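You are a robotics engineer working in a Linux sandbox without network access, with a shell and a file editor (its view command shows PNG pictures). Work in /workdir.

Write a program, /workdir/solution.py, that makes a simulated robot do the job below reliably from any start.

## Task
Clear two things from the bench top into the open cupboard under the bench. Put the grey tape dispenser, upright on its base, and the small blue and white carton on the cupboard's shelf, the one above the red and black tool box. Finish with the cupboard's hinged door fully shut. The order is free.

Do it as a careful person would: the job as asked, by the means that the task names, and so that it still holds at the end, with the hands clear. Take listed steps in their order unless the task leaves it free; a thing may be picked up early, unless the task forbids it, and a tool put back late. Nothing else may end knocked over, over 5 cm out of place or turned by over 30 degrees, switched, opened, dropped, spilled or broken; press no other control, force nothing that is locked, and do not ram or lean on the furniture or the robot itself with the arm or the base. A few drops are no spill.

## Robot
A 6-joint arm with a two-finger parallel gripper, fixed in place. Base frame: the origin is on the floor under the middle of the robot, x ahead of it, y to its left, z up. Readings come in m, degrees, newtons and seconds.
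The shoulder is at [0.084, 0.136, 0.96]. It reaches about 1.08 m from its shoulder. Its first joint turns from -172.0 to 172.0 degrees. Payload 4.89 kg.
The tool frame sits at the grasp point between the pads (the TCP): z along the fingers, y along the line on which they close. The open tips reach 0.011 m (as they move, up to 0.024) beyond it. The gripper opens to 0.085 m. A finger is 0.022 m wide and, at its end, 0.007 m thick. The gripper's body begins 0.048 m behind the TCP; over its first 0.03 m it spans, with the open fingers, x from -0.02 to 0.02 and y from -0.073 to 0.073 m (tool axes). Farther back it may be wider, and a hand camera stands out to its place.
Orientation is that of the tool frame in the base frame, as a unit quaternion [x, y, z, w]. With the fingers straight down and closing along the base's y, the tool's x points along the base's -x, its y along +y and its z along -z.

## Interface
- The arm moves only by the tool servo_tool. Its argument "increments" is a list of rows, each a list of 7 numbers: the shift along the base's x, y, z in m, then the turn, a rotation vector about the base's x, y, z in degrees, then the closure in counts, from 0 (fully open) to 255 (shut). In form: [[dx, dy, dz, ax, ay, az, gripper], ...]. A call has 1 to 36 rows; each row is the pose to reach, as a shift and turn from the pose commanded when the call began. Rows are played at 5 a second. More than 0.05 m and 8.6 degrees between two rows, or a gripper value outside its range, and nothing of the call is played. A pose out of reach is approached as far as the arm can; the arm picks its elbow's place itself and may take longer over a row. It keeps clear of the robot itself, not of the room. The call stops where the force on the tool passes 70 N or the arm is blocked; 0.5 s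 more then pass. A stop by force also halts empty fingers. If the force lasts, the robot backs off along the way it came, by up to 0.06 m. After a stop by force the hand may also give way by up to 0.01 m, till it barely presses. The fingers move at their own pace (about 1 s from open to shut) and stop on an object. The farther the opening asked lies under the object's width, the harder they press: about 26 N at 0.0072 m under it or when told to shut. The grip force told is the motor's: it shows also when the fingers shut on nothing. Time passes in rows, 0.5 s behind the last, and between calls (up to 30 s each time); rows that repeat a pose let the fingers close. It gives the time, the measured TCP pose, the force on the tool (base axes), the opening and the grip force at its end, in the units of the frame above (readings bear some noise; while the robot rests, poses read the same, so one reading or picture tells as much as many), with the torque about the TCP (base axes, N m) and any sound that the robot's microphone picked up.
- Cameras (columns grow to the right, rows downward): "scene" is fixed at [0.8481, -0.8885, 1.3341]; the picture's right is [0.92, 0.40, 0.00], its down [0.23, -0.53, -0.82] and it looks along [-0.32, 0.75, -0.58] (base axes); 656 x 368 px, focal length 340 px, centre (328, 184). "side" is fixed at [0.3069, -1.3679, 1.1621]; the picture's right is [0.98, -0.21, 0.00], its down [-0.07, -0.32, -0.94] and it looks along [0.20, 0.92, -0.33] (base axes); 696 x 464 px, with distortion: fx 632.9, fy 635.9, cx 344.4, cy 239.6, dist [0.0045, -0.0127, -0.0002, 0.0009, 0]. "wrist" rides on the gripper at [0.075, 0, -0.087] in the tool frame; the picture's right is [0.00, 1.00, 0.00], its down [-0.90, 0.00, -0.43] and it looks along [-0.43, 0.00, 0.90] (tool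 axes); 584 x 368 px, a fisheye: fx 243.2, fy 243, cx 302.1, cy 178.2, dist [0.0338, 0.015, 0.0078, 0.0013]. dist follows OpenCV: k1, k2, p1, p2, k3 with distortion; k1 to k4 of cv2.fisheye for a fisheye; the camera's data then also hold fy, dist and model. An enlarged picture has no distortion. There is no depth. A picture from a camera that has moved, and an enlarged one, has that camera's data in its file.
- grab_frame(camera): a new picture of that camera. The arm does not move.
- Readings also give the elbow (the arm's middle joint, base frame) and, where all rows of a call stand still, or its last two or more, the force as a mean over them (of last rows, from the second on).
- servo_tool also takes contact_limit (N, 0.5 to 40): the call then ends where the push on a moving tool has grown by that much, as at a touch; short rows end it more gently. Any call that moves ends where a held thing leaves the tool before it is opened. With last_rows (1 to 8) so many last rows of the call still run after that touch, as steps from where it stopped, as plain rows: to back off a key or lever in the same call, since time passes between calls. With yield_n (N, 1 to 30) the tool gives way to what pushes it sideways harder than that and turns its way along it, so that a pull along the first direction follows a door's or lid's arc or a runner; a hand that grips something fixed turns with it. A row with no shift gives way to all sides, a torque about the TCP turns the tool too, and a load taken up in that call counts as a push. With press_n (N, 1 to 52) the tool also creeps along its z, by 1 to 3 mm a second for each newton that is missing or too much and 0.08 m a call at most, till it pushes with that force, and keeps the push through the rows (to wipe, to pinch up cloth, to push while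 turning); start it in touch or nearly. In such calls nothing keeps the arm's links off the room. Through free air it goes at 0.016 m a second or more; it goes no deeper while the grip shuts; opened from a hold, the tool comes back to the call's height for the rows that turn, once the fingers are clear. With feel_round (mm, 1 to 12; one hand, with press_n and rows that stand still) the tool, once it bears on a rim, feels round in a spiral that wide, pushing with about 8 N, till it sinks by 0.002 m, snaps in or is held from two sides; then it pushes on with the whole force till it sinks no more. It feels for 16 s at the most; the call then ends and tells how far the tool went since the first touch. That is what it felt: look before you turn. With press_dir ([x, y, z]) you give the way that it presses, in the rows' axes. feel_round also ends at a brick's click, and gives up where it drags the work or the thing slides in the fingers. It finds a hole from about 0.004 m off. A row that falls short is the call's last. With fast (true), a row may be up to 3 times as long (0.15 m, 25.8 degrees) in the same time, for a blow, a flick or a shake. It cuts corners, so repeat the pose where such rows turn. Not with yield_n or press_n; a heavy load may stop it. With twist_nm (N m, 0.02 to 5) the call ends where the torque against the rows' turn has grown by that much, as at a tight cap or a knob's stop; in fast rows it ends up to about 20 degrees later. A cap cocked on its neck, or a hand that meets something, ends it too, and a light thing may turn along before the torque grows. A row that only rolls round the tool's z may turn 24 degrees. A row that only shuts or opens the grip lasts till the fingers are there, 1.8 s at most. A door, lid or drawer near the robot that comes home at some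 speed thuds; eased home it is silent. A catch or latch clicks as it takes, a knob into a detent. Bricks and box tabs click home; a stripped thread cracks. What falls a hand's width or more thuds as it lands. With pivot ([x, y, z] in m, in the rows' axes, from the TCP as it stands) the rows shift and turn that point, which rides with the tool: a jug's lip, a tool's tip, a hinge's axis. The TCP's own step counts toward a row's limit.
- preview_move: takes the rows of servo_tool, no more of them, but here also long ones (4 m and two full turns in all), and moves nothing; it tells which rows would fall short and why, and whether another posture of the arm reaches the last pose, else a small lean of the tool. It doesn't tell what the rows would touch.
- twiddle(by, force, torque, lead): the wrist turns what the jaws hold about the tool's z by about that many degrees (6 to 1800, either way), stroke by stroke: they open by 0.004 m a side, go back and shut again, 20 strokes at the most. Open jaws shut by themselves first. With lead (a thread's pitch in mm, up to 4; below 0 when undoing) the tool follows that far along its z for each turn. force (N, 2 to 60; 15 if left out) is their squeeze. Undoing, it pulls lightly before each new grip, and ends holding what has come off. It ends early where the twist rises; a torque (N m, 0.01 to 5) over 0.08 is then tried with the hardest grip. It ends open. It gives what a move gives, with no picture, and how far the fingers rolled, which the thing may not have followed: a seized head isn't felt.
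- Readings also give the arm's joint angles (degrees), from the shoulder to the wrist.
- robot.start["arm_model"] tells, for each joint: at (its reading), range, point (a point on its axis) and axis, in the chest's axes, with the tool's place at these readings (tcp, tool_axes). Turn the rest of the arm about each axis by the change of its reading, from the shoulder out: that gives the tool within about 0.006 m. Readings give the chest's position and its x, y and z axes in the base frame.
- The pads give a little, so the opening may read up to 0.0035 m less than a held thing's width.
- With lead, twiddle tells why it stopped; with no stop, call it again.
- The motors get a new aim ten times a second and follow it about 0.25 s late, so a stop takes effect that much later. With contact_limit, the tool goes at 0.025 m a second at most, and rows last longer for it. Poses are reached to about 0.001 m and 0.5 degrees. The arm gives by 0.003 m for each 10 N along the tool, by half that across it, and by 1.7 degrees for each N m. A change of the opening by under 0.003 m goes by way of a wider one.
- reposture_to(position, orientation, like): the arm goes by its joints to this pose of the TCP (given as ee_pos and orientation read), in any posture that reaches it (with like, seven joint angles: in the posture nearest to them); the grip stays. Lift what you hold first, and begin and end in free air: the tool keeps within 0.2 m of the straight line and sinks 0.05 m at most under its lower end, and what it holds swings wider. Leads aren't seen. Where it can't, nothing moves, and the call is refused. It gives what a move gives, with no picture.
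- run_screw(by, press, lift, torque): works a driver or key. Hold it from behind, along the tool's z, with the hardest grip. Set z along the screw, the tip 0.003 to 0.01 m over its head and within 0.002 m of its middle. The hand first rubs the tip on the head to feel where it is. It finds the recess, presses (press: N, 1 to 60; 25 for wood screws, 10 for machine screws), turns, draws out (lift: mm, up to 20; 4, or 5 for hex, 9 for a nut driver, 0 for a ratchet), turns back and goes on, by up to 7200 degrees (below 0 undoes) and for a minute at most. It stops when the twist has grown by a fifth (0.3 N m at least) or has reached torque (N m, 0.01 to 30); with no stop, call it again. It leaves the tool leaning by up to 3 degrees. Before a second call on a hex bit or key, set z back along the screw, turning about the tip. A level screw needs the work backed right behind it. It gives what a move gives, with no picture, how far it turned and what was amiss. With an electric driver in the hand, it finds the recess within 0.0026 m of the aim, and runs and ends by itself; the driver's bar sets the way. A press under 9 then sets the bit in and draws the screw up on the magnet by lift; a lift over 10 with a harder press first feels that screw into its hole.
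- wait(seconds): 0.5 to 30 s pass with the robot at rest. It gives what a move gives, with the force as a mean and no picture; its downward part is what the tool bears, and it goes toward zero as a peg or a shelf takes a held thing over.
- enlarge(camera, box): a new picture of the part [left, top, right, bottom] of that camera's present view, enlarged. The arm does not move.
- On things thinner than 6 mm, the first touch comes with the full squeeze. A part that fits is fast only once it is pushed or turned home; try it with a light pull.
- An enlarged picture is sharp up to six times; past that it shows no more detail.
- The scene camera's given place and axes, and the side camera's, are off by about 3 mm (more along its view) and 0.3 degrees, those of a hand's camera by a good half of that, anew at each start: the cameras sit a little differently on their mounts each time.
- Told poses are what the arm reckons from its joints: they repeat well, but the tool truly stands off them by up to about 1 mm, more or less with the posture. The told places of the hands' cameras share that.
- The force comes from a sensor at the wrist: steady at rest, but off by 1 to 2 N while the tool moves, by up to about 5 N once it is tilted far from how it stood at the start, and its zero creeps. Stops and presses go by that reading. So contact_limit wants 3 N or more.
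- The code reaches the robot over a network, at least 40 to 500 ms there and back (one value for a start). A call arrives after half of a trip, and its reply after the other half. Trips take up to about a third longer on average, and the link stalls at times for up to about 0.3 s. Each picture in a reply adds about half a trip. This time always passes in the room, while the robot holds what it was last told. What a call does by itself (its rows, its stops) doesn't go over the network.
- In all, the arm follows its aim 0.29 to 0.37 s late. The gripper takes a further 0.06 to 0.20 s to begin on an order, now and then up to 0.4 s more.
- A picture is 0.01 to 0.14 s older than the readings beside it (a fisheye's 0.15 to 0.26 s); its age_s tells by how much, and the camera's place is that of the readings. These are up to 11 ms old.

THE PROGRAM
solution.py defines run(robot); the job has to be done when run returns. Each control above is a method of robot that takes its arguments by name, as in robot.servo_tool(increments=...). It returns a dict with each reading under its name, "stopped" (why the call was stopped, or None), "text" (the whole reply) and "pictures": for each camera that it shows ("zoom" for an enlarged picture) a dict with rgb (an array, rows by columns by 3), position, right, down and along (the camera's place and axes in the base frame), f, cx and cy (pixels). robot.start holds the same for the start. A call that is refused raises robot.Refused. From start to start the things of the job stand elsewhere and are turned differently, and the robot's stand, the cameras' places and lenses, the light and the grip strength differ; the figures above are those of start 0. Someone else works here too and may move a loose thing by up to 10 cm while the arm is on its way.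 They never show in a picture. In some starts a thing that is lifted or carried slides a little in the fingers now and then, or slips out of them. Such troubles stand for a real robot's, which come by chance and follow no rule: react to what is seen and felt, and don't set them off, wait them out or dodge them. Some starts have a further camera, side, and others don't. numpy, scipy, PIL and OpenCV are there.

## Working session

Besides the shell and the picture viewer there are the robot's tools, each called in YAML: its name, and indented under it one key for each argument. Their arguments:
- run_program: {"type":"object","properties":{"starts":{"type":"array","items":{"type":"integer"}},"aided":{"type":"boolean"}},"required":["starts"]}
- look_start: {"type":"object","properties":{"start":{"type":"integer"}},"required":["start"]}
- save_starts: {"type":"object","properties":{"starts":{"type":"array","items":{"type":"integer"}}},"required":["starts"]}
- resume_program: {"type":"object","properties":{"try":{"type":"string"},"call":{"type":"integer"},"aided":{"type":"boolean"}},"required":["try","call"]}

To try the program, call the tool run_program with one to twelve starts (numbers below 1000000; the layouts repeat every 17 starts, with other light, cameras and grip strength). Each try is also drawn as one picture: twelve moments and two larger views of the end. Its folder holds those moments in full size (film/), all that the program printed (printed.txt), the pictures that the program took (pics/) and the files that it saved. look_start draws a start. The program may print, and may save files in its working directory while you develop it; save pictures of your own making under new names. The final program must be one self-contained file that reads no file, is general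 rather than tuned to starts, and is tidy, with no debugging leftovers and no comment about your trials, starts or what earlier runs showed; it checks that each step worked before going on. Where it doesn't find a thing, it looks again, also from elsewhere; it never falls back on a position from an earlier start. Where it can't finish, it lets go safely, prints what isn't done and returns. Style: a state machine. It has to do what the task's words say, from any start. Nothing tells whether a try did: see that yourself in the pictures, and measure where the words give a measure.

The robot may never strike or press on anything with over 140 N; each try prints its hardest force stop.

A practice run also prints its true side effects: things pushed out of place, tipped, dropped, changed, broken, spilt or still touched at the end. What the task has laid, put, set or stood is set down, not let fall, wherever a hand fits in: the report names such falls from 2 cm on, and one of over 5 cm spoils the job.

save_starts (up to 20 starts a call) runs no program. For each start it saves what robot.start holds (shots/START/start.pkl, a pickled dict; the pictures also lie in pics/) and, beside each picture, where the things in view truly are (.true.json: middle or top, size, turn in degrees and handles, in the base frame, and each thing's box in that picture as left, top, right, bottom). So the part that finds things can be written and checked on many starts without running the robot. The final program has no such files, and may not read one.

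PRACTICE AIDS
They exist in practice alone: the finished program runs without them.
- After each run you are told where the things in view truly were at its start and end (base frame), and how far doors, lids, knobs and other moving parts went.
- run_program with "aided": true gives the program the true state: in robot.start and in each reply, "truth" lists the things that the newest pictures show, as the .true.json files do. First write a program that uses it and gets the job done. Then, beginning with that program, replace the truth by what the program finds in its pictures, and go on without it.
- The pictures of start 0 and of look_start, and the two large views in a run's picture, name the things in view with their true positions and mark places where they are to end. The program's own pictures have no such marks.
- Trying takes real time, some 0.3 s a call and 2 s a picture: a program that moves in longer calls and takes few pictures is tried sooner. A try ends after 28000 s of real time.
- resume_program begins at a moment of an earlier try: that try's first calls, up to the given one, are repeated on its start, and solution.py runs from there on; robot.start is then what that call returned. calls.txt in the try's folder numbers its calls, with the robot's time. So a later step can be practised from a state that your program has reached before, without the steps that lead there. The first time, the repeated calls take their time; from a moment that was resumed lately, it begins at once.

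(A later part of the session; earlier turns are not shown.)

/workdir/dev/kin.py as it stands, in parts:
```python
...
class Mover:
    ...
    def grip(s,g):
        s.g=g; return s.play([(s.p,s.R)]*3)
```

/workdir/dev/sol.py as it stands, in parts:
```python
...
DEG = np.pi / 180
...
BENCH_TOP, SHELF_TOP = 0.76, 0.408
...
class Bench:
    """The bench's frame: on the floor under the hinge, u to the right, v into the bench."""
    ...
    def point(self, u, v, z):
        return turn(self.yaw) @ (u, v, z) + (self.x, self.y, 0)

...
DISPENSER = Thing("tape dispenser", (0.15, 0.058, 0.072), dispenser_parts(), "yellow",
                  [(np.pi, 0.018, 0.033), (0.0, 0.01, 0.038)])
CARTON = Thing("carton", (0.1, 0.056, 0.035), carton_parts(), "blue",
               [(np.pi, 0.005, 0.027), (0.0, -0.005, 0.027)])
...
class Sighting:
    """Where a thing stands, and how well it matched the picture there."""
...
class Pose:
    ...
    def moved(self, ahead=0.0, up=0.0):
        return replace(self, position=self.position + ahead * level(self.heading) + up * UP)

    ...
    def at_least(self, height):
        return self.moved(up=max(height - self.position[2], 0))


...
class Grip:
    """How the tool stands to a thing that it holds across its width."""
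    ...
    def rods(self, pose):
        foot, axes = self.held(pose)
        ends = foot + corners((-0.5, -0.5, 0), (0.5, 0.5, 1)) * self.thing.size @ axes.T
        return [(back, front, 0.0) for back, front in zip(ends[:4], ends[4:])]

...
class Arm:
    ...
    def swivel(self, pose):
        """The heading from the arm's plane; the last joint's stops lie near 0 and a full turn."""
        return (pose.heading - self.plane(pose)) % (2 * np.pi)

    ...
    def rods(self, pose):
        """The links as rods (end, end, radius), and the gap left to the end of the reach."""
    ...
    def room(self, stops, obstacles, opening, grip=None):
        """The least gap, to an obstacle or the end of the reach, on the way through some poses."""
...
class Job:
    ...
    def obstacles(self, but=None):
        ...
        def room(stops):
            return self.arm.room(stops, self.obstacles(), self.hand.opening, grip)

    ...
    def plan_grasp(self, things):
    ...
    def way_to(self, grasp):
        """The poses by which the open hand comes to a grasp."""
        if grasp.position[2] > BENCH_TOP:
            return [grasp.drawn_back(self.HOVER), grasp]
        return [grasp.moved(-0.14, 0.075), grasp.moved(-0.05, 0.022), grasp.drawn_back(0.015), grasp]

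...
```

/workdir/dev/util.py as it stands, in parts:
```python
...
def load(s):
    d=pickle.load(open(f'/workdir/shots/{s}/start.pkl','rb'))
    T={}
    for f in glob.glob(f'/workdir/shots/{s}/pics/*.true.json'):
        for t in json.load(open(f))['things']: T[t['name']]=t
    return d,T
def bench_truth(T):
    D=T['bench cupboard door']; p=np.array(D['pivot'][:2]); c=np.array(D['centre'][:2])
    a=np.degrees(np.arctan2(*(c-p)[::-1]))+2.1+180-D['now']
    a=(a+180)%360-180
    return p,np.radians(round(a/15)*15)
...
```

```bash
cd /workdir && ls runs && cat runs/009_start1/log.txt | cut -c1-220 | head -120
```

```text
002_start10
003_start0
004_start12
005_start12
007_start11
008_start0
008_start9
009_start1
009_start10
009_start14
009_start2
009_start3
009_start4
FIND_BENCH
  2 pic#0  <tape [0.558, 0.371, 0.796] yaw -143.0 tilt 0> <spar [0.411, 0.554, 0.777] yaw 39.0 tilt 0>
  4 pic#1 
   = find_bench 0.9205 -0.1704 -43.87 door 88.2 0.95
  5 t12.1 r33  [ 0.441 -0.236  1.02 ] F[-0.9, 0.0, 1.0] w0.0852 g0.2   
  7 pic#2 
  8 t16.8 r14  [ 0.721 -0.089  1.02 ] F[-0.8, -0.2, 0.7] w0.0852 g0.0   
  10 pic#3 
   = refine_bench 0.9089 -0.1731 -44.95 door 89.6 0.76
FIND_THINGS
  11 t27.9 r21  [0.446 0.388 1.04 ] F[-1.0, -0.4, 0.7] w0.0852 g0.1   
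  13 pic#4 
   = find_thing tape dispenser [0.557 0.373 0.76 ] yaw -142.5 match 0.85
   = find_thing carton [0.409 0.556 0.76 ] yaw 38.6 match 0.83
APPROACH
  14 t34.2 r6  [0.492 0.322 0.94 ] F[-1.5, -0.5, 0.8] w0.0852 g0.0   
  15 t35.9 r5  [0.492 0.324 0.869] F[-1.5, -0.4, 0.5] w0.0852 g0.1   
  17 pic#5 
   = find_thing tape dispenser [0.556 0.373 0.76 ] yaw -142.7 match 0.87
GRASP
  18 t43.1 r20 8 [0.542 0.361 0.793] F[-1.8, -0.5, 1.2] w0.0852 g0.1    <tape rel [19 -1  3] tilt 0 yaw -0 z 0.76>
  20 pic#6  <tape rel [19 -1  3] tilt 0 yaw -0 z 0.76>
   = as_seen facing 180 along 0.0216 h 0.0350 lean 41.9 0.90
  21 t46.7 r4  [0.541 0.362 0.794] F[-4.4, 0.3, 2.3] w0.058 g32.8    <tape rel [18  0  3] tilt 0 yaw -0 z 0.76>
LIFT
  22 t48.6 r6  [0.542 0.362 0.858] F[-1.4, 0.0, -5.1] w0.058 g32.4    <tape rel [20  1 -2] tilt 2 yaw -0 z 0.817>
  24 pic#7  <tape rel [20  1 -2] tilt 2 yaw -0 z 0.816>
   = as_seen facing 180 along 0.0176 h 0.0453 lean 34.0 0.75
CARRY
  25 t54.9 r20  [0.739 0.081 0.858] F[-1.7, -0.4, -4.9] w0.058 g32.4    <tape rel [20  1 -7] tilt 4 yaw 0 z 0.809>
  26 t58.5 r14  [ 0.661 -0.124  0.858] F[-1.8, 0.0, -5.3] w0.058 g31.8    <tape rel [20  0 -6] tilt 5 yaw -0 z 0.81>
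  27 t62.8 r18  [ 0.662 -0.123  0.538] F[-1.6, -0.5, -4.7] w0.058 g32.2    <tape rel [20  1 -6] tilt 4 yaw -0 z 0.49>
  28 t65.3 r9  [ 0.789 -0.052  0.516] F[-2.0, -0.8, -5.2] w0.058 g32.2    <tape rel [20  1 -6] tilt 5 yaw -0 z 0.468>
  30 pic#8  <tape rel [20  1 -6] tilt 5 yaw -0 z 0.468>
   = as_seen facing 180 along 0.0186 h 0.0357 lean 48.4 0.67
SET_DOWN
  31 t71.6 r21 10 [0.853 0.012 0.467] F[-1.7, -0.7, -4.8] w0.058 g32.3    <tape rel [20  1 -7] tilt 5 yaw -0 z 0.418>
  32 t74.5 r11 10 [0.89  0.047 0.457] F[-1.5, -0.4, -5.2] w0.058 g32.2    <tape rel [19  1 -7] tilt 5 yaw 0 z 0.408>
  33 t76.6 r15 10 [0.889 0.046 0.45 ] F[-0.1, 0.5, -1.0] w0.058 g32.6 stopped in row 8: the force on the tool changed by as much a   <tape rel [19  0 -6] tilt 0 yaw 0 z 0.408>
  34 t78.5 r4  [0.89  0.048 0.45 ] F[-1.8, 0.1, 0.8] w0.0852 g0.0    <tape rel [17  0 -6] tilt 0 yaw 0 z 0.408>
  35 t80.2 r5  [0.883 0.041 0.461] F[-1.7, -0.2, 0.7] w0.0852 g0.1    <tape rel [ 27   0 -17] tilt 0 yaw 0 z 0.408>
  36 t82.2 r6  [0.854 0.012 0.472] F[-1.3, -0.6, 0.5] w0.0852 g0.0    <tape rel [ 68   0 -28] tilt 0 yaw 0 z 0.408>
  37 t85.3 r12  [ 0.791 -0.05   0.525] F[-1.2, -0.2, 0.6] w0.0852 g0.1   
CHECK_SHELF
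  38 t87.0 r5  [0.767 0.025 0.534] F[-2.0, -0.7, 1.0] w0.0852 g0.1   
  40 pic#9 
   = find_thing tape dispenser [0.9   0.061 0.408] yaw -135.1 match 0.88
FIND_THINGS
  41 t91.2 r9  [ 0.661 -0.124  0.537] F[-2.3, -0.1, 1.1] w0.0852 g0.0   
  42 t94.9 r15  [ 0.661 -0.124  0.94 ] F[-1.6, -0.1, 0.6] w0.0852 g0.0   
  43 t99.8 r21  [0.446 0.388 1.04 ] F[-1.3, -0.4, 0.1] w0.0852 g0.1   
  45 pic#10 
   = find_thing carton [0.41  0.557 0.76 ] yaw 39.4 match 0.85
APPROACH
!! Setback("no room for the arm's way")
RECOVER
  46 t103.6 r4  [0.446 0.388 1.04 ] F[-1.1, -0.2, 0.5] w0.0852 g0.1   
  47 t106.7 r12  [0.418 0.352 1.129] F[-1.1, -0.3, 0.5] w0.0852 g0.1   
FIND_THINGS
  48 t109.0 r6  [0.447 0.387 1.04 ] F[-0.7, -0.4, 0.2] w0.0852 g0.0   
  50 pic#11 
   = find_thing carton [0.409 0.557 0.76 ] yaw 39.8 match 0.83
APPROACH
!! Setback("no room for the arm's way")
RECOVER
  51 t112.8 r4  [0.447 0.387 1.04 ] F[-0.9, -0.3, 0.6] w0.0852 g0.1   
  52 t115.9 r12  [0.419 0.353 1.129] F[-0.9, -0.1, 0.5] w0.0852 g0.1   
FIND_THINGS
  53 t117.9 r6  [0.447 0.387 1.041] F[-1.7, -0.3, 0.7] w0.0852 g0.1   
  55 pic#12 
   = find_thing carton [0.409 0.557 0.76 ] yaw 38.6 match 0.84
APPROACH
!! Setback("no room for the arm's way")
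RECOVER
  56 t121.5 r4  [0.446 0.387 1.04 ] F[-1.3, -0.1, 0.5] w0.0852 g0.0   
  57 t124.6 r12  [0.418 0.352 1.13 ] F[-1.2, -0.4, 0.2] w0.0852 g0.0   
FIND_THINGS
  58 t126.5 r6  [0.446 0.386 1.04 ] F[-1.1, -0.1, 0.7] w0.0852 g0.1   
  60 pic#13 
   = find_thing carton [0.409 0.556 0.76 ] yaw 38.6 match 0.83
APPROACH
!! Setback("no room for the arm's way")
RECOVER
  61 t130.1 r4  [0.446 0.387 1.04 ] F[-1.2, -0.4, 0.6] w0.0852 g0.1   
  62 t133.2 r12  [0.418 0.352 1.129] F[-1.1, -0.3, 0.5] w0.0852 g0.1   
FIND_THINGS
  63 t135.3 r6  [0.447 0.387 1.041] F[-0.8, -0.1, 0.9] w0.0852 g0.0   
  65 pic#14 
   = find_thing carton [0.409 0.556 0.76 ] yaw 39.9 match 0.83
APPROACH
!! Setback("no room for the arm's way")
RECOVER
  66 t139.2 r4  [0.446 0.387 1.041] F[-1.1, 0.0, 0.5] w0.0852 g0.0   
  67 t142.3 r12  [0.418 0.352 1.129] F[-0.9, 0.1, 0.5] w0.0852 g0.1   
FIND_THINGS
  68 t144.2 r6  [0.446 0.387 1.04 ] F[-1.1, 0.2, 0.7] w0.0852 g0.1   
  70 pic#15 
   = find_thing carton [0.409 0.556 0.76 ] yaw 38.5 match 0.83
APPROACH
!! Setback("no room for the arm's way")
RECOVER
  71 t147.9 r4  [0.446 0.387 1.04 ] F[-1.2, 0.2, 0.6] w0.0852 g0.0   
  72 t151.1 r12  [0.418 0.352 1.129] F[-0.7, 0.1, 0.6] w0.0852 g0.1   
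FIND_THINGS
  73 t153.0 r6  [0.447 0.387 1.04 ] F[-0.5, -0.6, 0.3] w0.0852 g0.1   
  75 pic#16 
   = find_thing carton [0.41  0.556 0.76 ] yaw 39.4 match 0.85
APPROACH
!! Setback("no room for the arm's way")
RECOVER
  76 t156.8 r4  [0.447 0.387 1.04 ] F[-0.8, -0.4, 0.7] w0.0852 g0.0   
  77 t159.9 r12  [0.418 0.351 1.129] F[-0.5, 0.2, 0.6] w0.0852 g0.0   
FIND_THINGS
  78 t161.8 r6  [0.447 0.388 1.04 ] F[-0.4, -0.4, 0.6] w0.0852 g0.1   
  80 pic#17 
   = find_thing carton [0.41  0.557 0.76 ] yaw 39.8 match 0.83
APPROACH
!! Setback("no room for the arm's way")
RECOVER
  81 t165.4 r4  [0.447 0.388 1.04 ] F[-0.7, -0.3, 0.7] w0.0852 g0.1   
```

```bash
cd /workdir/dev && cat util.py t3.py mont.py; cat ../shots/1/pics/*scene*.true.json | head -c 3000
```

```text
import pickle,json,glob,numpy as np,cv2
from PIL import Image
def load(s):
    d=pickle.load(open(f'/workdir/shots/{s}/start.pkl','rb'))
    T={}
    for f in glob.glob(f'/workdir/shots/{s}/pics/*.true.json'):
        for t in json.load(open(f))['things']: T[t['name']]=t
    return d,T
def bench_truth(T):
    D=T['bench cupboard door']; p=np.array(D['pivot'][:2]); c=np.array(D['centre'][:2])
    a=np.degrees(np.arctan2(*(c-p)[::-1]))+2.1+180-D['now']
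    a=(a+180)%360-180
    return p,np.radians(round(a/15)*15)
def b2w(P,p,yaw):
    c,s=np.cos(yaw),np.sin(yaw); R=np.array([[c,-s,0],[s,c,0],[0,0,1]])
    return np.asarray(P,float)@R.T+[p[0],p[1],0]
def project(pic,P):
    A=np.array([pic['right'],pic['down'],pic['along']]); X=(np.asarray(P,float)-pic['position'])@A.T
    f=np.array([pic['f'],pic.get('fy',pic['f'])]); c=np.array([pic['cx'],pic['cy']])
    if pic.get('model')=='fisheye':
        r=np.hypot(X[...,0],X[...,1])+1e-12; t=np.arctan2(r,X[...,2]); k=pic['dist']
        td=t*(1+k[0]*t**2+k[1]*t**4+k[2]*t**6+k[3]*t**8)
        return X[...,:2]*(td/r)[...,None]*f+c
    x=X[...,:2]/np.maximum(X[...,2:],1e-3)
    if pic.get('model')=='radial':
        k1,k2,p1,p2,k3=pic['dist']; r2=np.minimum((x**2).sum(-1),1.5); a,b=x[...,0],x[...,1]
        g=1+k1*r2+k2*r2**2+k3*r2**3
        x=np.stack([a*g+2*p1*a*b+p2*(r2+2*a*a),b*g+p1*(r2+2*b*b)+2*p2*a*b],-1)
    return x*f+c
def box_edges(lo,hi):
    E=[]
    for ax in range(3):
        o=[a for a in range(3) if a!=ax]
        for i in (lo,hi):
            for j in (lo,hi):
                a=np.zeros(3);a[o[0]]=i[o[0]];a[o[1]]=j[o[1]];b=a.copy();a[ax]=lo[ax];b[ax]=hi[ax];E.append((a,b))
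    return E
def rectify(pic,P):
    uv=project(pic,P).astype(np.float32)
    return cv2.remap(pic['rgb'],uv[...,0]-.5,uv[...,1]-.5,cv2.INTER_CUBIC)
def gamma(im,g=.6): return (255*(im/255.)**g).astype(np.uint8)
import sys,pickle,glob,os
os.environ['OMP_NUM_THREADS']='1'
from sol import *; from util import bench_truth
from multiprocessing import Pool
N={DISPENSER:'tape dispenser',CARTON:'spare parts carton'}
def f(run):
    P=pickle.load(open(run+'/pics.pkl','rb')); out=[]
    if 'truth' not in P[0]: return out
    T={t['name']:t for p in P[3::-1] for t in p['truth']}; p,yaw=bench_truth(T); b=Bench(*p,yaw,0)
    for i,r in enumerate(P):
        if 'wrist' not in r['pictures'] or r['state'] not in('FIND_THINGS','APPROACH','CHECK_SHELF'): continue
        pic=Picture(r,'wrist'); h=BENCH_TOP if r['ee_pos'][2]>.75 else SHELF_TOP
        def ok(x):
            u,v,_=b.local(x); l,fr=(-2.7,-.06) if h>.5 else(-.48,.02); return l<u<0 and fr<v<.5 and np.hypot(x[0]-.06,x[1])<1.15
        T.update({t['name']:t for t in r['truth']})
        for th in N:
            t=T.get(N[th]); here=t and abs(t['foot_top_z'][0]-h)<.02
            vis=0
            if here:
                c=np.array(t['centre']); px=pic.pixels(c+(np.random.rand(200,3)-.5)*th.size@turn(t['yaw']*DEG).T).astype(int)
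                k=(px>=0).all(1)&(px<[584,368]).all(1); vis=pic.usable[px[k,1],px[k,0]].sum()/200
            s=find_thing(pic,th,h,ok)
            e=np.r_[np.hypot(*(s.foot-c)[:2])*1000,abs(wrap(s.yaw-t['yaw']*DEG))/DEG] if s and here else np.array([999,999])
            out.append((os.path.basename(run),i,r['state'],th.name,h,round(vis,2),round(float(s.match),2) if s else 0,*e.round(1)))
    return out
if __name__=='__main__':
    runs=[r for a in sys.argv[1:] for r in sorted(glob.glob('/workdir/runs/'+a)) if os.path.exists(r+'/pics.pkl')]
    R=sum(Pool(2).map(f,runs),[])
    for n in('tape dispenser','carton'):
        for h in(BENCH_TOP,SHELF_TOP):
            A=[r for r in R if r[3]==n and r[4]==h]; V=[r for r in A if r[5]>.85]; F=[r for r in A if r[7]>15 or r[8]>15]
            if V: print(n,h,len(V),'match',np.percentile([r[6] for r in V],[0,5,50]).round(2),'mm',np.percentile([r[7] for r in V],[50,95,100]).round(1),'deg',np.percentile([r[8] for r in V],[50,95,100]).round(1))
            for r in sorted(V,key=lambda r:r[6])[:3]: print('   low ',*r)
            for r in sorted(F,key=lambda r:-r[6])[:3]: print('   false',*r)
import sys,pickle,numpy as np,cv2
from PIL import Image
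ims=[]
for a in sys.argv[1:]:
    run,sel=a.split(':'); P=pickle.load(open(f'/workdir/runs/{run}/pics.pkl','rb'))
    idx=[int(i) for i in sel.split(',')] if sel[0].isdigit() else [i for i,p in enumerate(P) if p['state'] in sel.split(',')]
    for i in idx:
        im=cv2.resize(list(P[i]['pictures'].values())[0]['rgb'],(467,294),interpolation=cv2.INTER_AREA); cv2.putText(im,f"{run} #{i} {P[i]['state']}",(5,15),0,.45,(0,255,0)); ims.append(im)
n=min(3,len(ims))
while len(ims)%n: ims.append(ims[0]*0)
Image.fromarray(np.vstack([np.hstack(ims[i:i+n]) for i in range(0,len(ims),n)])).save('/tmp/a.png')
{"time_s": 0.0, "things": [{"name": "tape dispenser", "centre": [0.558, 0.371, 0.796], "size": [0.15, 0.058, 0.072], "yaw": -143.0, "tilt": 0, "foot_top_z": [0.76, 0.832], "box": [304, 92, 339, 122]}, {"name": "bench cupboard shelf", "top": [0.894, 0.152, 0.408], "size": [0.4, 0.32], "yaw": -45.0}, {"name": "spare parts carton", "centre": [0.411, 0.554, 0.777], "size": [0.1, 0.056, 0.035], "yaw": 39.0, "tilt": 0, "foot_top_z": [0.76, 0.795], "box": [273, 75, 299, 91]}, {"name": "bench cupboard door", "centre": [0.732, -0.337, 0.408], "handles": [[0.629, -0.502, 0.57]], "moves": "turns", "axis": [0.0, 0.0, 1.0], "pivot": [0.909, -0.173, 0.09], "now": 90.0, "shut_open": [0.0, 110.0], "box": [336, 211, 428, 368]}]}
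```

```bash
cd /workdir/dev && cat > q1.py <<'E'
from sol import *; from util import *
d,T=load(1)
class R: start=d; Refused=KeyError
j=Job(R); p,y=bench_truth(T); j.bench=Bench(*p,y,np.pi/2)
print(d['arm_model']['range'], j.arm.__dict__)
j.seen[CARTON]=Sighting(CARTON,np.array([.41,.557,.76]),39.4*DEG)
j.plan_grasp([CARTON]); print(j.grip.facing,j.target, j.arm.swivel(j.target)/DEG)
for q in j.way_to(j.target)+[j.way_to(j.target)[0].at_least(h) for h in (.94,.99,1.06)]: print(q, j.arm.swivel(q)/DEG, j.arm.rods(q)[1], j.arm.room([q],j.obstacles(),.085))
E
python3 q1.py; cat kin.py | head -40; grep -l "rel" ../runs/009*/log.txt | while read f; do echo $f; grep -A0 -E "rel|!!" $f | sed -E 's/.*(<.* rel[^>]*>).*/\1/' | uniq | tr '\n' ' ' | sed 's/tilt/t/g;s/ rel//g;s/yaw/y/g' | cut -c1-1500; echo; done
```

```text
[[-170.0, 170.0], [-95.0, 112.0], [0.0, 0.0], [2.0, 164.0], [-66.0, 273.0], [-170.0, 170.0], [-175.0, 175.0]] {'base': array([ 6.000e-02, -1.000e-04,  9.598e-01]), 'upper_arm': np.float64(0.4249525998712727), 'forearm': np.float64(0.392039800962003), 'offset': np.float64(0.13404356000000003), 'wrist': np.float64(0.09997636000000001), 'hand': np.float64(0.24204610000000001), 'low': array([-2.96705973, -1.65806279,  0.03490659, -1.15191731, -2.96705973,
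       -3.05432619]), 'high': array([2.96705973, 1.95476876, 2.86233997, 4.76474886, 2.96705973,
       3.05432619]), 'stand': [Box(low=(-0.22, -0.12, 0.72), high=(0.17, 0.12, 0.8), origin=array([0., 0., 0.]), axes=array([[1., 0., 0.],
       [0., 1., 0.],
       [0., 0., 1.]])), Box(low=(-0.14, -0.08, -1), high=(0.08, 0.08, 0.08), origin=array([ 6.000e-02, -1.000e-04,  9.598e-01]), axes=array([[1., 0., 0.],
       [0., 1., 0.],
       [0., 0., 1.]]))]}
3.141592653589793 Pose(position=array([0.41386367, 0.56017365, 0.787     ]), heading=3.829252378875559, lean=0.6981317007977318) 174.63405888032884
Pose(position=array([0.46353402, 0.60097334, 0.86360444]), heading=3.829252378875559, lean=0.6981317007977318) 175.03257401880057 0.015119753202396446 0.015119753202396446
Pose(position=array([0.41386367, 0.56017365, 0.787     ]), heading=3.829252378875559, lean=0.6981317007977318) 174.63405888032884 0.08897069940581015 0.002499999999999926
Pose(position=array([0.46353402, 0.60097334, 0.94      ]), heading=3.829252378875559, lean=0.6981317007977318) 175.03257401880057 -0.010471975511965976 -0.010471975511965976
Pose(position=array([0.46353402, 0.60097334, 0.99      ]), heading=3.829252378875559, lean=0.6981317007977318) 175.03257401880057 -0.018315690347330382 -0.018315690347330382
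Pose(position=array([0.46353402, 0.60097334, 1.06      ]), heading=3.829252378875559, lean=0.6981317007977318) 175.03257401880057 -0.04428755377731419 -0.04428755377731419
import numpy as np
from scipy.spatial.transform import Rotation
UP = np.array([0.0, 0.0, 1.0])

def level(angle):
    return np.array([np.cos(angle), np.sin(angle), 0.0])

def hand_axes(heading, lean):
    """Tool axes with the camera's side toward `heading`, the fingers leaning that way by `lean`."""
    h = level(heading)
    z = np.sin(lean) * h - np.cos(lean) * UP
    x = np.cos(lean) * h + np.sin(lean) * UP
    return np.column_stack([x, np.cross(z, x), z])

class Arm:
    USED = [0, 1, 3, 4, 5, 6]
    def __init__(self, start):
        model = start["arm_model"]
        point = np.array(model["point"])[self.USED]
        axis = np.array(model["axis"])[self.USED]
        side = axis[1]
        in_plane = lambda d: np.linalg.norm(d - (d @ side) * side)
        self.base = point[0] + start["chest position"]
        self.upper = in_plane(point[2] - point[1])
        self.fore = in_plane(point[3] - point[2])
        self.offset = (point[4] - point[0]) @ side
        self.wrist = abs((point[5] - point[4]) @ axis[4])
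        self.hand = (np.array(model["tcp"]) - point[4]) @ axis[5]
        self.low, self.high = np.radians(np.array(model["range"])[self.USED]).T

    def chain(self, q):
        out, side = level(q[0]), level(q[0] + np.pi / 2)
        ray = lambda a: np.sin(a) * out + np.cos(a) * UP
        elbow = self.base + self.upper * ray(q[1])
        wrist = elbow + self.fore * ray(q[1] + q[2])
        pitch = q[1] + q[2] - q[3]
        link = ray(pitch + np.pi / 2)
        centre = wrist + self.offset * side + self.wrist * link
        z = np.cos(q[4]) * side - np.sin(q[4]) * ray(pitch)
        x = -np.cos(q[5]) * link - np.sin(q[5]) * np.cross(z, link)
../runs/009_start1/log.txt
<tape [19 -1  3] t 0 y -0 z 0.76> -- <tape [18  0  3] t 0 y -0 z 0.76> -- <tape [20  1 -2] t 2 y -0 z 0.817> <tape [20  1 -2] t 2 y -0 z 0.816> -- <tape [20  1 -7] t 4 y 0 z 0.809> <tape [20  0 -6] t 5 y -0 z 0.81> <tape [20  1 -6] t 4 y -0 z 0.49> <tape [20  1 -6] t 5 y -0 z 0.468> -- <tape [20  1 -7] t 5 y -0 z 0.418> <tape [19  1 -7] t 5 y 0 z 0.408> <tape [19  0 -6] t 0 y 0 z 0.408> <tape [17  0 -6] t 0 y 0 z 0.408> <tape [ 27   0 -17] t 0 y 0 z 0.408> <tape [ 68   0 -28] t 0 y 0 z 0.408> -- !! Setback("no room for the arm's way") -- !! Setback("no room for the arm's way") -- !! Setback("no room for the arm's way") -- !! Setback("no room for the arm's way") -- !! Setback("no room for the arm's way") -- !! Setback("no room for the arm's way") -- !! Setback("no room for the arm's way") -- !! Setback("no room for the arm's way") -- !! Setback("no room for the arm's way") -- !! Setback("no room for the arm's way") -- !! Setback("no room for the arm's way") -- !! Setback("no room for the arm's way") -- !! Setback("no room for the arm's way") -- !! Setback("no room for the arm's way") 

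../runs/009_start10/log.txt
<tape [19  0  2] t 0 y -0 z 0.76> -- <tape [19  0  3] t 0 y 0 z 0.76> -- <tape [19  0  3] t 0 y 0 z 0.825> -- <tape [18  0  2] t 0 y 0 z 0.824> <tape [19  0  3] t 1 y -0 z 0.824> <tape [19  0  3] t 0 y 0 z 0.825> <tape [19  0  2] t 0 y -0 z 0.504> <tape [19  0  2] t 0 y -0 z 0.482> <tape [19  0  3] t 0 y -0 z 0.482> -- <tape [19  0  3] t 0 y -0 z 0.433> <tape [19  0  3] t 0 y -0 z 0.423> <tape [18  0  3] t 0 y -0 z 0.408> <tape [19  0  3] t 0 y -0 z 0.408> <tape [29 -1 -9] t 0 y -0 z 0.408> <tape [ 69   0 -20] t 0 y -0 z 0.408> -- <spar [  3   2 -10] t 0 y -0 z 0.76> -- <spar [  4   1 -10] t 0 y -1 z 0.76> -- <spar [  4   1 -10] t 0 y -1 z 0.825> <spar [  4   1 -10] t 0 y -1 z 0.824> -- <spar [  4   0 -10] t 0 y -0 z 0.824> <spar [  3   0 -10] t 0 y -0 z 0.825> <spar [  4   0 -10] t 0 y -1 z 0.511> <spar [  4   0 -10] t 1 y -0 z 0.483> -- <spar [ 4  0 -9] t 0 y -0 z 0.433> <spar [  4   0 -10] t 0 y 0 z 0.424> <spar [ 4  0 -9] t 0 y 0 z 0.408> <spar [  4   0 -10] t 0 y 0 z 0.408> <spar [ 14   0 -22] t 0 y 0 z 0.408> <spar [ 54   1 -33] t 0 y 0 z 0.408> 

../runs/009_start14/log.txt
<tape [19  1  3] t 0 y -1 z 0.76> <tape [20  1  3] t 0 y -1 z 0.76> -- <tape [20  0  3] t 0 y -0 z 0.76> -- <tape [20  0  2] t 0 y -1 z 0.824> -- <tape [20  0  3] t 0 y -0 z 0.824> <tape [20  0  3] t 0 y -0 z 0.825> <tape [20  0  3] t 0 y -0 z 0.505> <tape [20  0  3] t 1 y 0 z 0.482> <tape [19  0  3] t 1 y 0 z 0.482> -- <tape [19  0  2] t 0 y 0 z 0.433> <tape [20 -1  3] t 0 y -0 z 0.424> <tape [19  0  3] t 0 y -1 z 0.408> <tape [20  0  3] t 0 y -1 z 0.408> <tape [30  0 -9] t 0 y -1 z 0.408> <tape [ 69   0 -19] t 0 y -1 z 0.408> -- <spar [  5   1 -10] t 0 y -0 z 0.76> -- <spar [  6   0 -10] t 0 y -0 z 0.76> -- <spar [  6   0 -10] t 0 y -0 z 0.825> -- <spar [  6   0 -10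] t 0 y -0 z 0.824> <spar [ 6  0 -9] t 0 y -0 z 0.824> <spar [  6   0 -10] t 0 y -0 z 0.511> <spar [ 6  1 -9] t 0 y -1 z 0.482> <spar [ 6  0 -9] t 0 y -1 z 0.482> -- <spar [  5   0 -10] t 0 y -0 z 0.434> <spar [  6   0 -10] t 0 y -0 z 0.423> <spar [ 5  0 -9] t 0 y -0 z 0.408> <spar [  5   0 -10] t 0 y -0 z 0.408> <spar [ 14  -1 -21] t 0 y -0 z 0.408> <spar [ 55   0 -33] t 0 y -0 z 0.408> 

../runs/009_start2/log.txt
<tape [-12  -2  -3] t 0 y 0 z 0.76> <tape [-12  -2  -2] t 0 y 0 z 0.76> -- <tape [-12  -1  -3] t 0 y 0 z 0.76> -- <tape [-12   0  -5] t 3 y -1 z 0.819> <tape [-12   0  -4] t 3 y -1 z 0.819> -- <tape [-13   0  -5] t 3 y -1 z 0.818> <tape [-12   0  -4] t 3 y 0 z 0.819> <tape [-12   0  -5] t 3 y -0 z 0.493> <tape [-12   0  -4] t 3 y -0 z 0.477> -- <tape [-12  -1  -4] t 3 y -0 z 0.427> <tape [-12   0  -5] t 3 y -0 z 0.417> <tape [-12   0  -3] t 0 y -0 z 0.408> <tape [ -2   1 -15] t 0 y -0 z 0.408> <tape [ 37   0 -25] t 0 y -0 z 0.408> -- <spar [  6  -1 -10] t 0 y 0 z 0.76> -- <spar [  5   0 -10] t 0 y 1 z 0.76> -- <spar [  5   0 -10] t 0 y 1 z 0.825> -- <spar [  5   0 -10] t 0 y 0 z 0.825> <spar [  5   0 -10] t 0 y 1 z 0.824> <spar [  5   0 -10] t 0 y 1 z 0.825> <spar [  6  -1 -10] t 0 y 1 z 0.824> <spar [  5   0 -10] t 0 y 0 z 0.511> <spar [ 5  0 -9] t 0 y 1 z 0.482> -- <spar [  5  -1 -10] t 1 y 1 z 0.433> <spar [  5   0 -10] t 0 y 0 z 0.423> <spar [ 5  0 -9] t 0 y -0 z 0.408> <spar [  5   0 -11] t 0 y 0 z 0.408> <spar [ 15   0 -21] t 0 y 0 z 0.408> <spar [ 55   1 -33] t 0 y 0 z 0.408> 

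../runs/009_start3/log.txt
<tape [21  0  4] t 0 y -0 z 0.76> -- <tape [21  0  4] t 0 y -0 z 0.76> -- <tape [21  0  4] t 0 y -0 z 0.825> <tape [21  0  3] t 0 y -0 z 0.824> -- <tape [21  0  4] t 0 y 0 z 0.825> <tape [22  0  3] t 0 y -0 z 0.825> <tape [22  0  2] t 1 y -0 z 0.824> <tape [21  0  3] t 0 y 0 z 0.824> <tape [21  0  3] t 0 y -0 z 0.505> <tape [21 -1  2] t 0 y 0 z 0.482> <tape [22  0  2] t 0 y 0 z 0.482> -- <tape [22  0  2] t 0 y -0 z 0.433> <tape [22 -1  3] t 0 y -0 z 0.424> <tape [21 -1  3] t 0 y 0 z 0.408> <tape [22 -1  3] t 0 y 0 z 0.408> <tape [31  0 -9] t 0 y 0 z 0.408> <tape [ 72  -1 -19] t 0 y 0 z 0.408> -- <spar [  5  -1 -10] t 0 y -1 z 0.76> -- <spar [  6   0 -10] t 0 y 0 z 0.76> -- <spar [  5   0 -10] t 0 y 0 z 0.825> <spar [  5   0 -10] t 0 y 0 z 0.824> -- <spar [  5   1 -11] t 0 y -0 z 0.824> <spar [  5   0 -11] t 0 y -0 z 0.823> <spar [  5   0 -11] t 0 y -0 z 0.825> <spar [  5   0 -11] t 1 y -1 z 0.51> <spar [  5   0 -10] t 0 y 0 z 0.481> -- <spar [  5   0 -11] t 1 y -0 z 0.432> <spar [  6   0 -10] t 0 y -0 z 0.423> <spar [  5  -1 -11] t 0 y -0 z 0.408> <spar [  6  -2 -11] t 0 y 0 z 0.408> <spar [ 15  -1 -23] t 0 y 0 z 0.408> <spar [ 57  -2 -33] t 0 y 0 z 0.408> 

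../runs/009_start4/log.txt
<tape [21 -1  3] t 0 y 0 z 0.76> <tape [22 -1  3] t 0 y -0 z 0.76> -- <tape [22  1  3] t 0 y -0 z 0.76> -- <tape [22  0  2] t 0 y -0 z 0.824> -- <tape [22  0 -5] t 5 y -0 z 0.811> <tape [22  1 -8] t 7 y 0 z 0.805> <tape [23  0 -8] t 7 y 0 z 0.486> <tape [23  0 -7] t 7 y -0 z 0.463> <tape [22  0 -8] t 7 y -0 z 0.463> -- <tape [22  0 -8] t 7 y 0 z 0.414> <tape [22  0 -7] t 5 y 0 z 0.408> <tape [22  0 -7] t 0 y -0 z 0.408> <tape [20  0 -7] t 0 y -0 z 0.408> <tape [ 30   0 -18] t 0 y -0 z 0.408> <tape [ 70   0 -28] t 0 y 0 z 0.408> -- <spar [  5  -2 -10] t 0 y -1 z 0.76> -- <spar [  6   0 -10] t 0 y 0 z 0.76> -- <spar [  5   0 -10] t 0 y 0 z 0.824> <spar [  6   0 -10] t 0 y 0 z 0.824> -- <spar [  5   0 -10] t 0 y -0 z 0.825> <spar [  5   0 -11] t 0 y -0 z 0.824> <spar [  5   0 -10] t 0 y 0 z 0.825> <spar [  5   0 -10] t 0 y -0 z 0.51> <spar [  6   0 -10] t 0 y -0 z 0.482> <spar [  6   1 -10] t 0 y -0 z 0.482> -- <spar [  5   0 -10] t 0 y -0 z 0.434> <spar [  6   0 -10] t 0 y 0 z 0.423> <spar [  6   0 -10] t 0 y 0 z 0.408> <spar [  5   0 -11] t 0 y -0 z 0.408> <spar [ 14   0 -22] t 0 y -0 z 0.408> <spar [ 56   0 -32] t 0 y -0 z 0.408> 
```

```bash
cd /workdir/dev && cat > q2.py <<'E'
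from sol import *; from util import *
from multiprocessing import Pool
def f(s):
    d,T=load(s)
    class R: start=d; Refused=KeyError
    j=Job(R); p,y=bench_truth(T); j.bench=Bench(*p,y,np.pi/2); out={}
    for lean in (40,44):
      g=Grip(DISPENSER,np.pi,.018,.033,lean*DEG)
      for u in (-.17,-.32):
        for v in (.16,.145):
          for hov in (.016,.035):
            pose=g.pose(j.bench.point(u,v,SHELF_TOP),y+np.pi/2-g.facing)
            st=[pose.moved(-.14,.075),pose.moved(-.05,hov+.005),pose.moved(0,hov),pose]
            O=j.obstacles()
            out[lean,u,v,hov]=[j.arm.room(st,[o],.085) for o in (O[0],O[1],O[2],O[3])]+[j.arm.room(st,[],.085)]
    return out
R=Pool(2).map(f,range(0,40,2))
for k in R[0]: print(k,(np.min([r[k] for r in R],0)*1000).round(),(np.median([r[k] for r in R],0)*1000).round())
E
OMP_NUM_THREADS=1 python3 q2.py; nproc
```

```text
(40, -0.17, 0.16, 0.016) [23. 34. 34. 34. 34.] [23. 76. 86. 76. 86.]
(40, -0.17, 0.16, 0.035) [ 4. 34. 34. 34. 34.] [ 5. 76. 86. 76. 86.]
(40, -0.17, 0.145, 0.016) [27. 43. 43. 43. 43.] [27. 76. 88. 76. 88.]
(40, -0.17, 0.145, 0.035) [10. 43. 43. 43. 43.] [10. 76. 88. 76. 88.]
(40, -0.32, 0.16, 0.016) [23. 77. 53. 77. 77.] [23. 90. 66. 90. 90.]
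(40, -0.32, 0.16, 0.035) [ 4. 77. 53. 77. 77.] [ 5. 90. 66. 90. 90.]
(40, -0.32, 0.145, 0.016) [27. 76. 64. 76. 76.] [27. 92. 66. 92. 92.]
(40, -0.32, 0.145, 0.035) [10. 76. 64. 76. 76.] [10. 91. 66. 91. 91.]
(44, -0.17, 0.16, 0.016) [32. 32. 32. 32. 32.] [39. 76. 80. 76. 80.]
(44, -0.17, 0.16, 0.035) [21. 32. 32. 32. 32.] [21. 76. 80. 76. 80.]
(44, -0.17, 0.145, 0.016) [41. 41. 41. 41. 41.] [45. 76. 84. 76. 84.]
(44, -0.17, 0.145, 0.035) [28. 41. 41. 41. 41.] [28. 76. 84. 76. 84.]
(44, -0.32, 0.16, 0.016) [39. 78. 62. 78. 78.] [39. 91. 66. 91. 91.]
(44, -0.32, 0.16, 0.035) [21. 78. 62. 78. 78.] [21. 91. 66. 91. 91.]
(44, -0.32, 0.145, 0.016) [45. 77. 66. 77. 77.] [45. 92. 66. 92. 92.]
(44, -0.32, 0.145, 0.035) [28. 77. 66. 77. 77.] [28. 92. 66. 92. 92.]
2
```

```bash
cd /workdir/dev && time python3 t3.py '009*'
```

```text
tape dispenser 0.76 11 match [0.81 0.83 0.87] mm [2.3 3.6 3.7] deg [0.4 1.  1.4]
   low  009_start2 6 APPROACH tape dispenser 0.76 1.0 0.81 2.4 0.3
   low  009_start1 4 FIND_THINGS tape dispenser 0.76 1.0 0.85 2.3 0.5
   low  009_start3 5 APPROACH tape dispenser 0.76 1.0 0.85 2.7 0.1
   false 009_start10 11 APPROACH tape dispenser 0.76 0 0.37 999 999
   false 009_start1 12 FIND_THINGS tape dispenser 0.76 0 0.36 999 999
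   false 009_start1 16 FIND_THINGS tape dispenser 0.76 0 0.28 999 999
tape dispenser 0.408 11 match [0.78 0.78 0.84] mm [2.3 3.4 3.6] deg [0.5 0.9 0.9]
   low  009_start2 10 CHECK_SHELF tape dispenser 0.408 1.0 0.78 3.0 0.8
   low  009_start2 16 CHECK_SHELF tape dispenser 0.408 1.0 0.78 3.1 0.7
   low  009_start3 9 CHECK_SHELF tape dispenser 0.408 1.0 0.81 3.6 0.5
carton 0.76 33 match [0.7  0.75 0.84] mm [2.8 3.5 3.8] deg [0.4 0.9 2.1]
   low  009_start2 5 APPROACH carton 0.76 1.0 0.7 3.8 0.4
   low  009_start1 5 APPROACH carton 0.76 1.0 0.75 2.1 0.9
   low  009_start4 5 FIND_THINGS carton 0.76 1.0 0.75 0.3 0.0
   false 009_start3 5 APPROACH carton 0.76 0.0 0.26 373.8 114.6
   false 009_start4 6 APPROACH carton 0.76 0.0 0.18 300.2 107.8
carton 0.408 5 match [0.78 0.79 0.84] mm [0.9 1.9 2.1] deg [0.1 0.2 0.2]
   low  009_start2 16 CHECK_SHELF carton 0.408 1.0 0.78 0.4 0.1
   low  009_start10 15 CHECK_SHELF carton 0.408 1.0 0.84 2.1 0.2
   low  009_start4 16 CHECK_SHELF carton 0.408 1.0 0.84 0.9 0.0
   false 009_start1 9 CHECK_SHELF carton 0.408 0 0 999 999
   false 009_start10 9 CHECK_SHELF carton 0.408 0 0 999 999
   false 009_start14 9 CHECK_SHELF carton 0.408 0 0 999 999
real	0m42.476s
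user	1m18.750s
sys	0m0.751s
```

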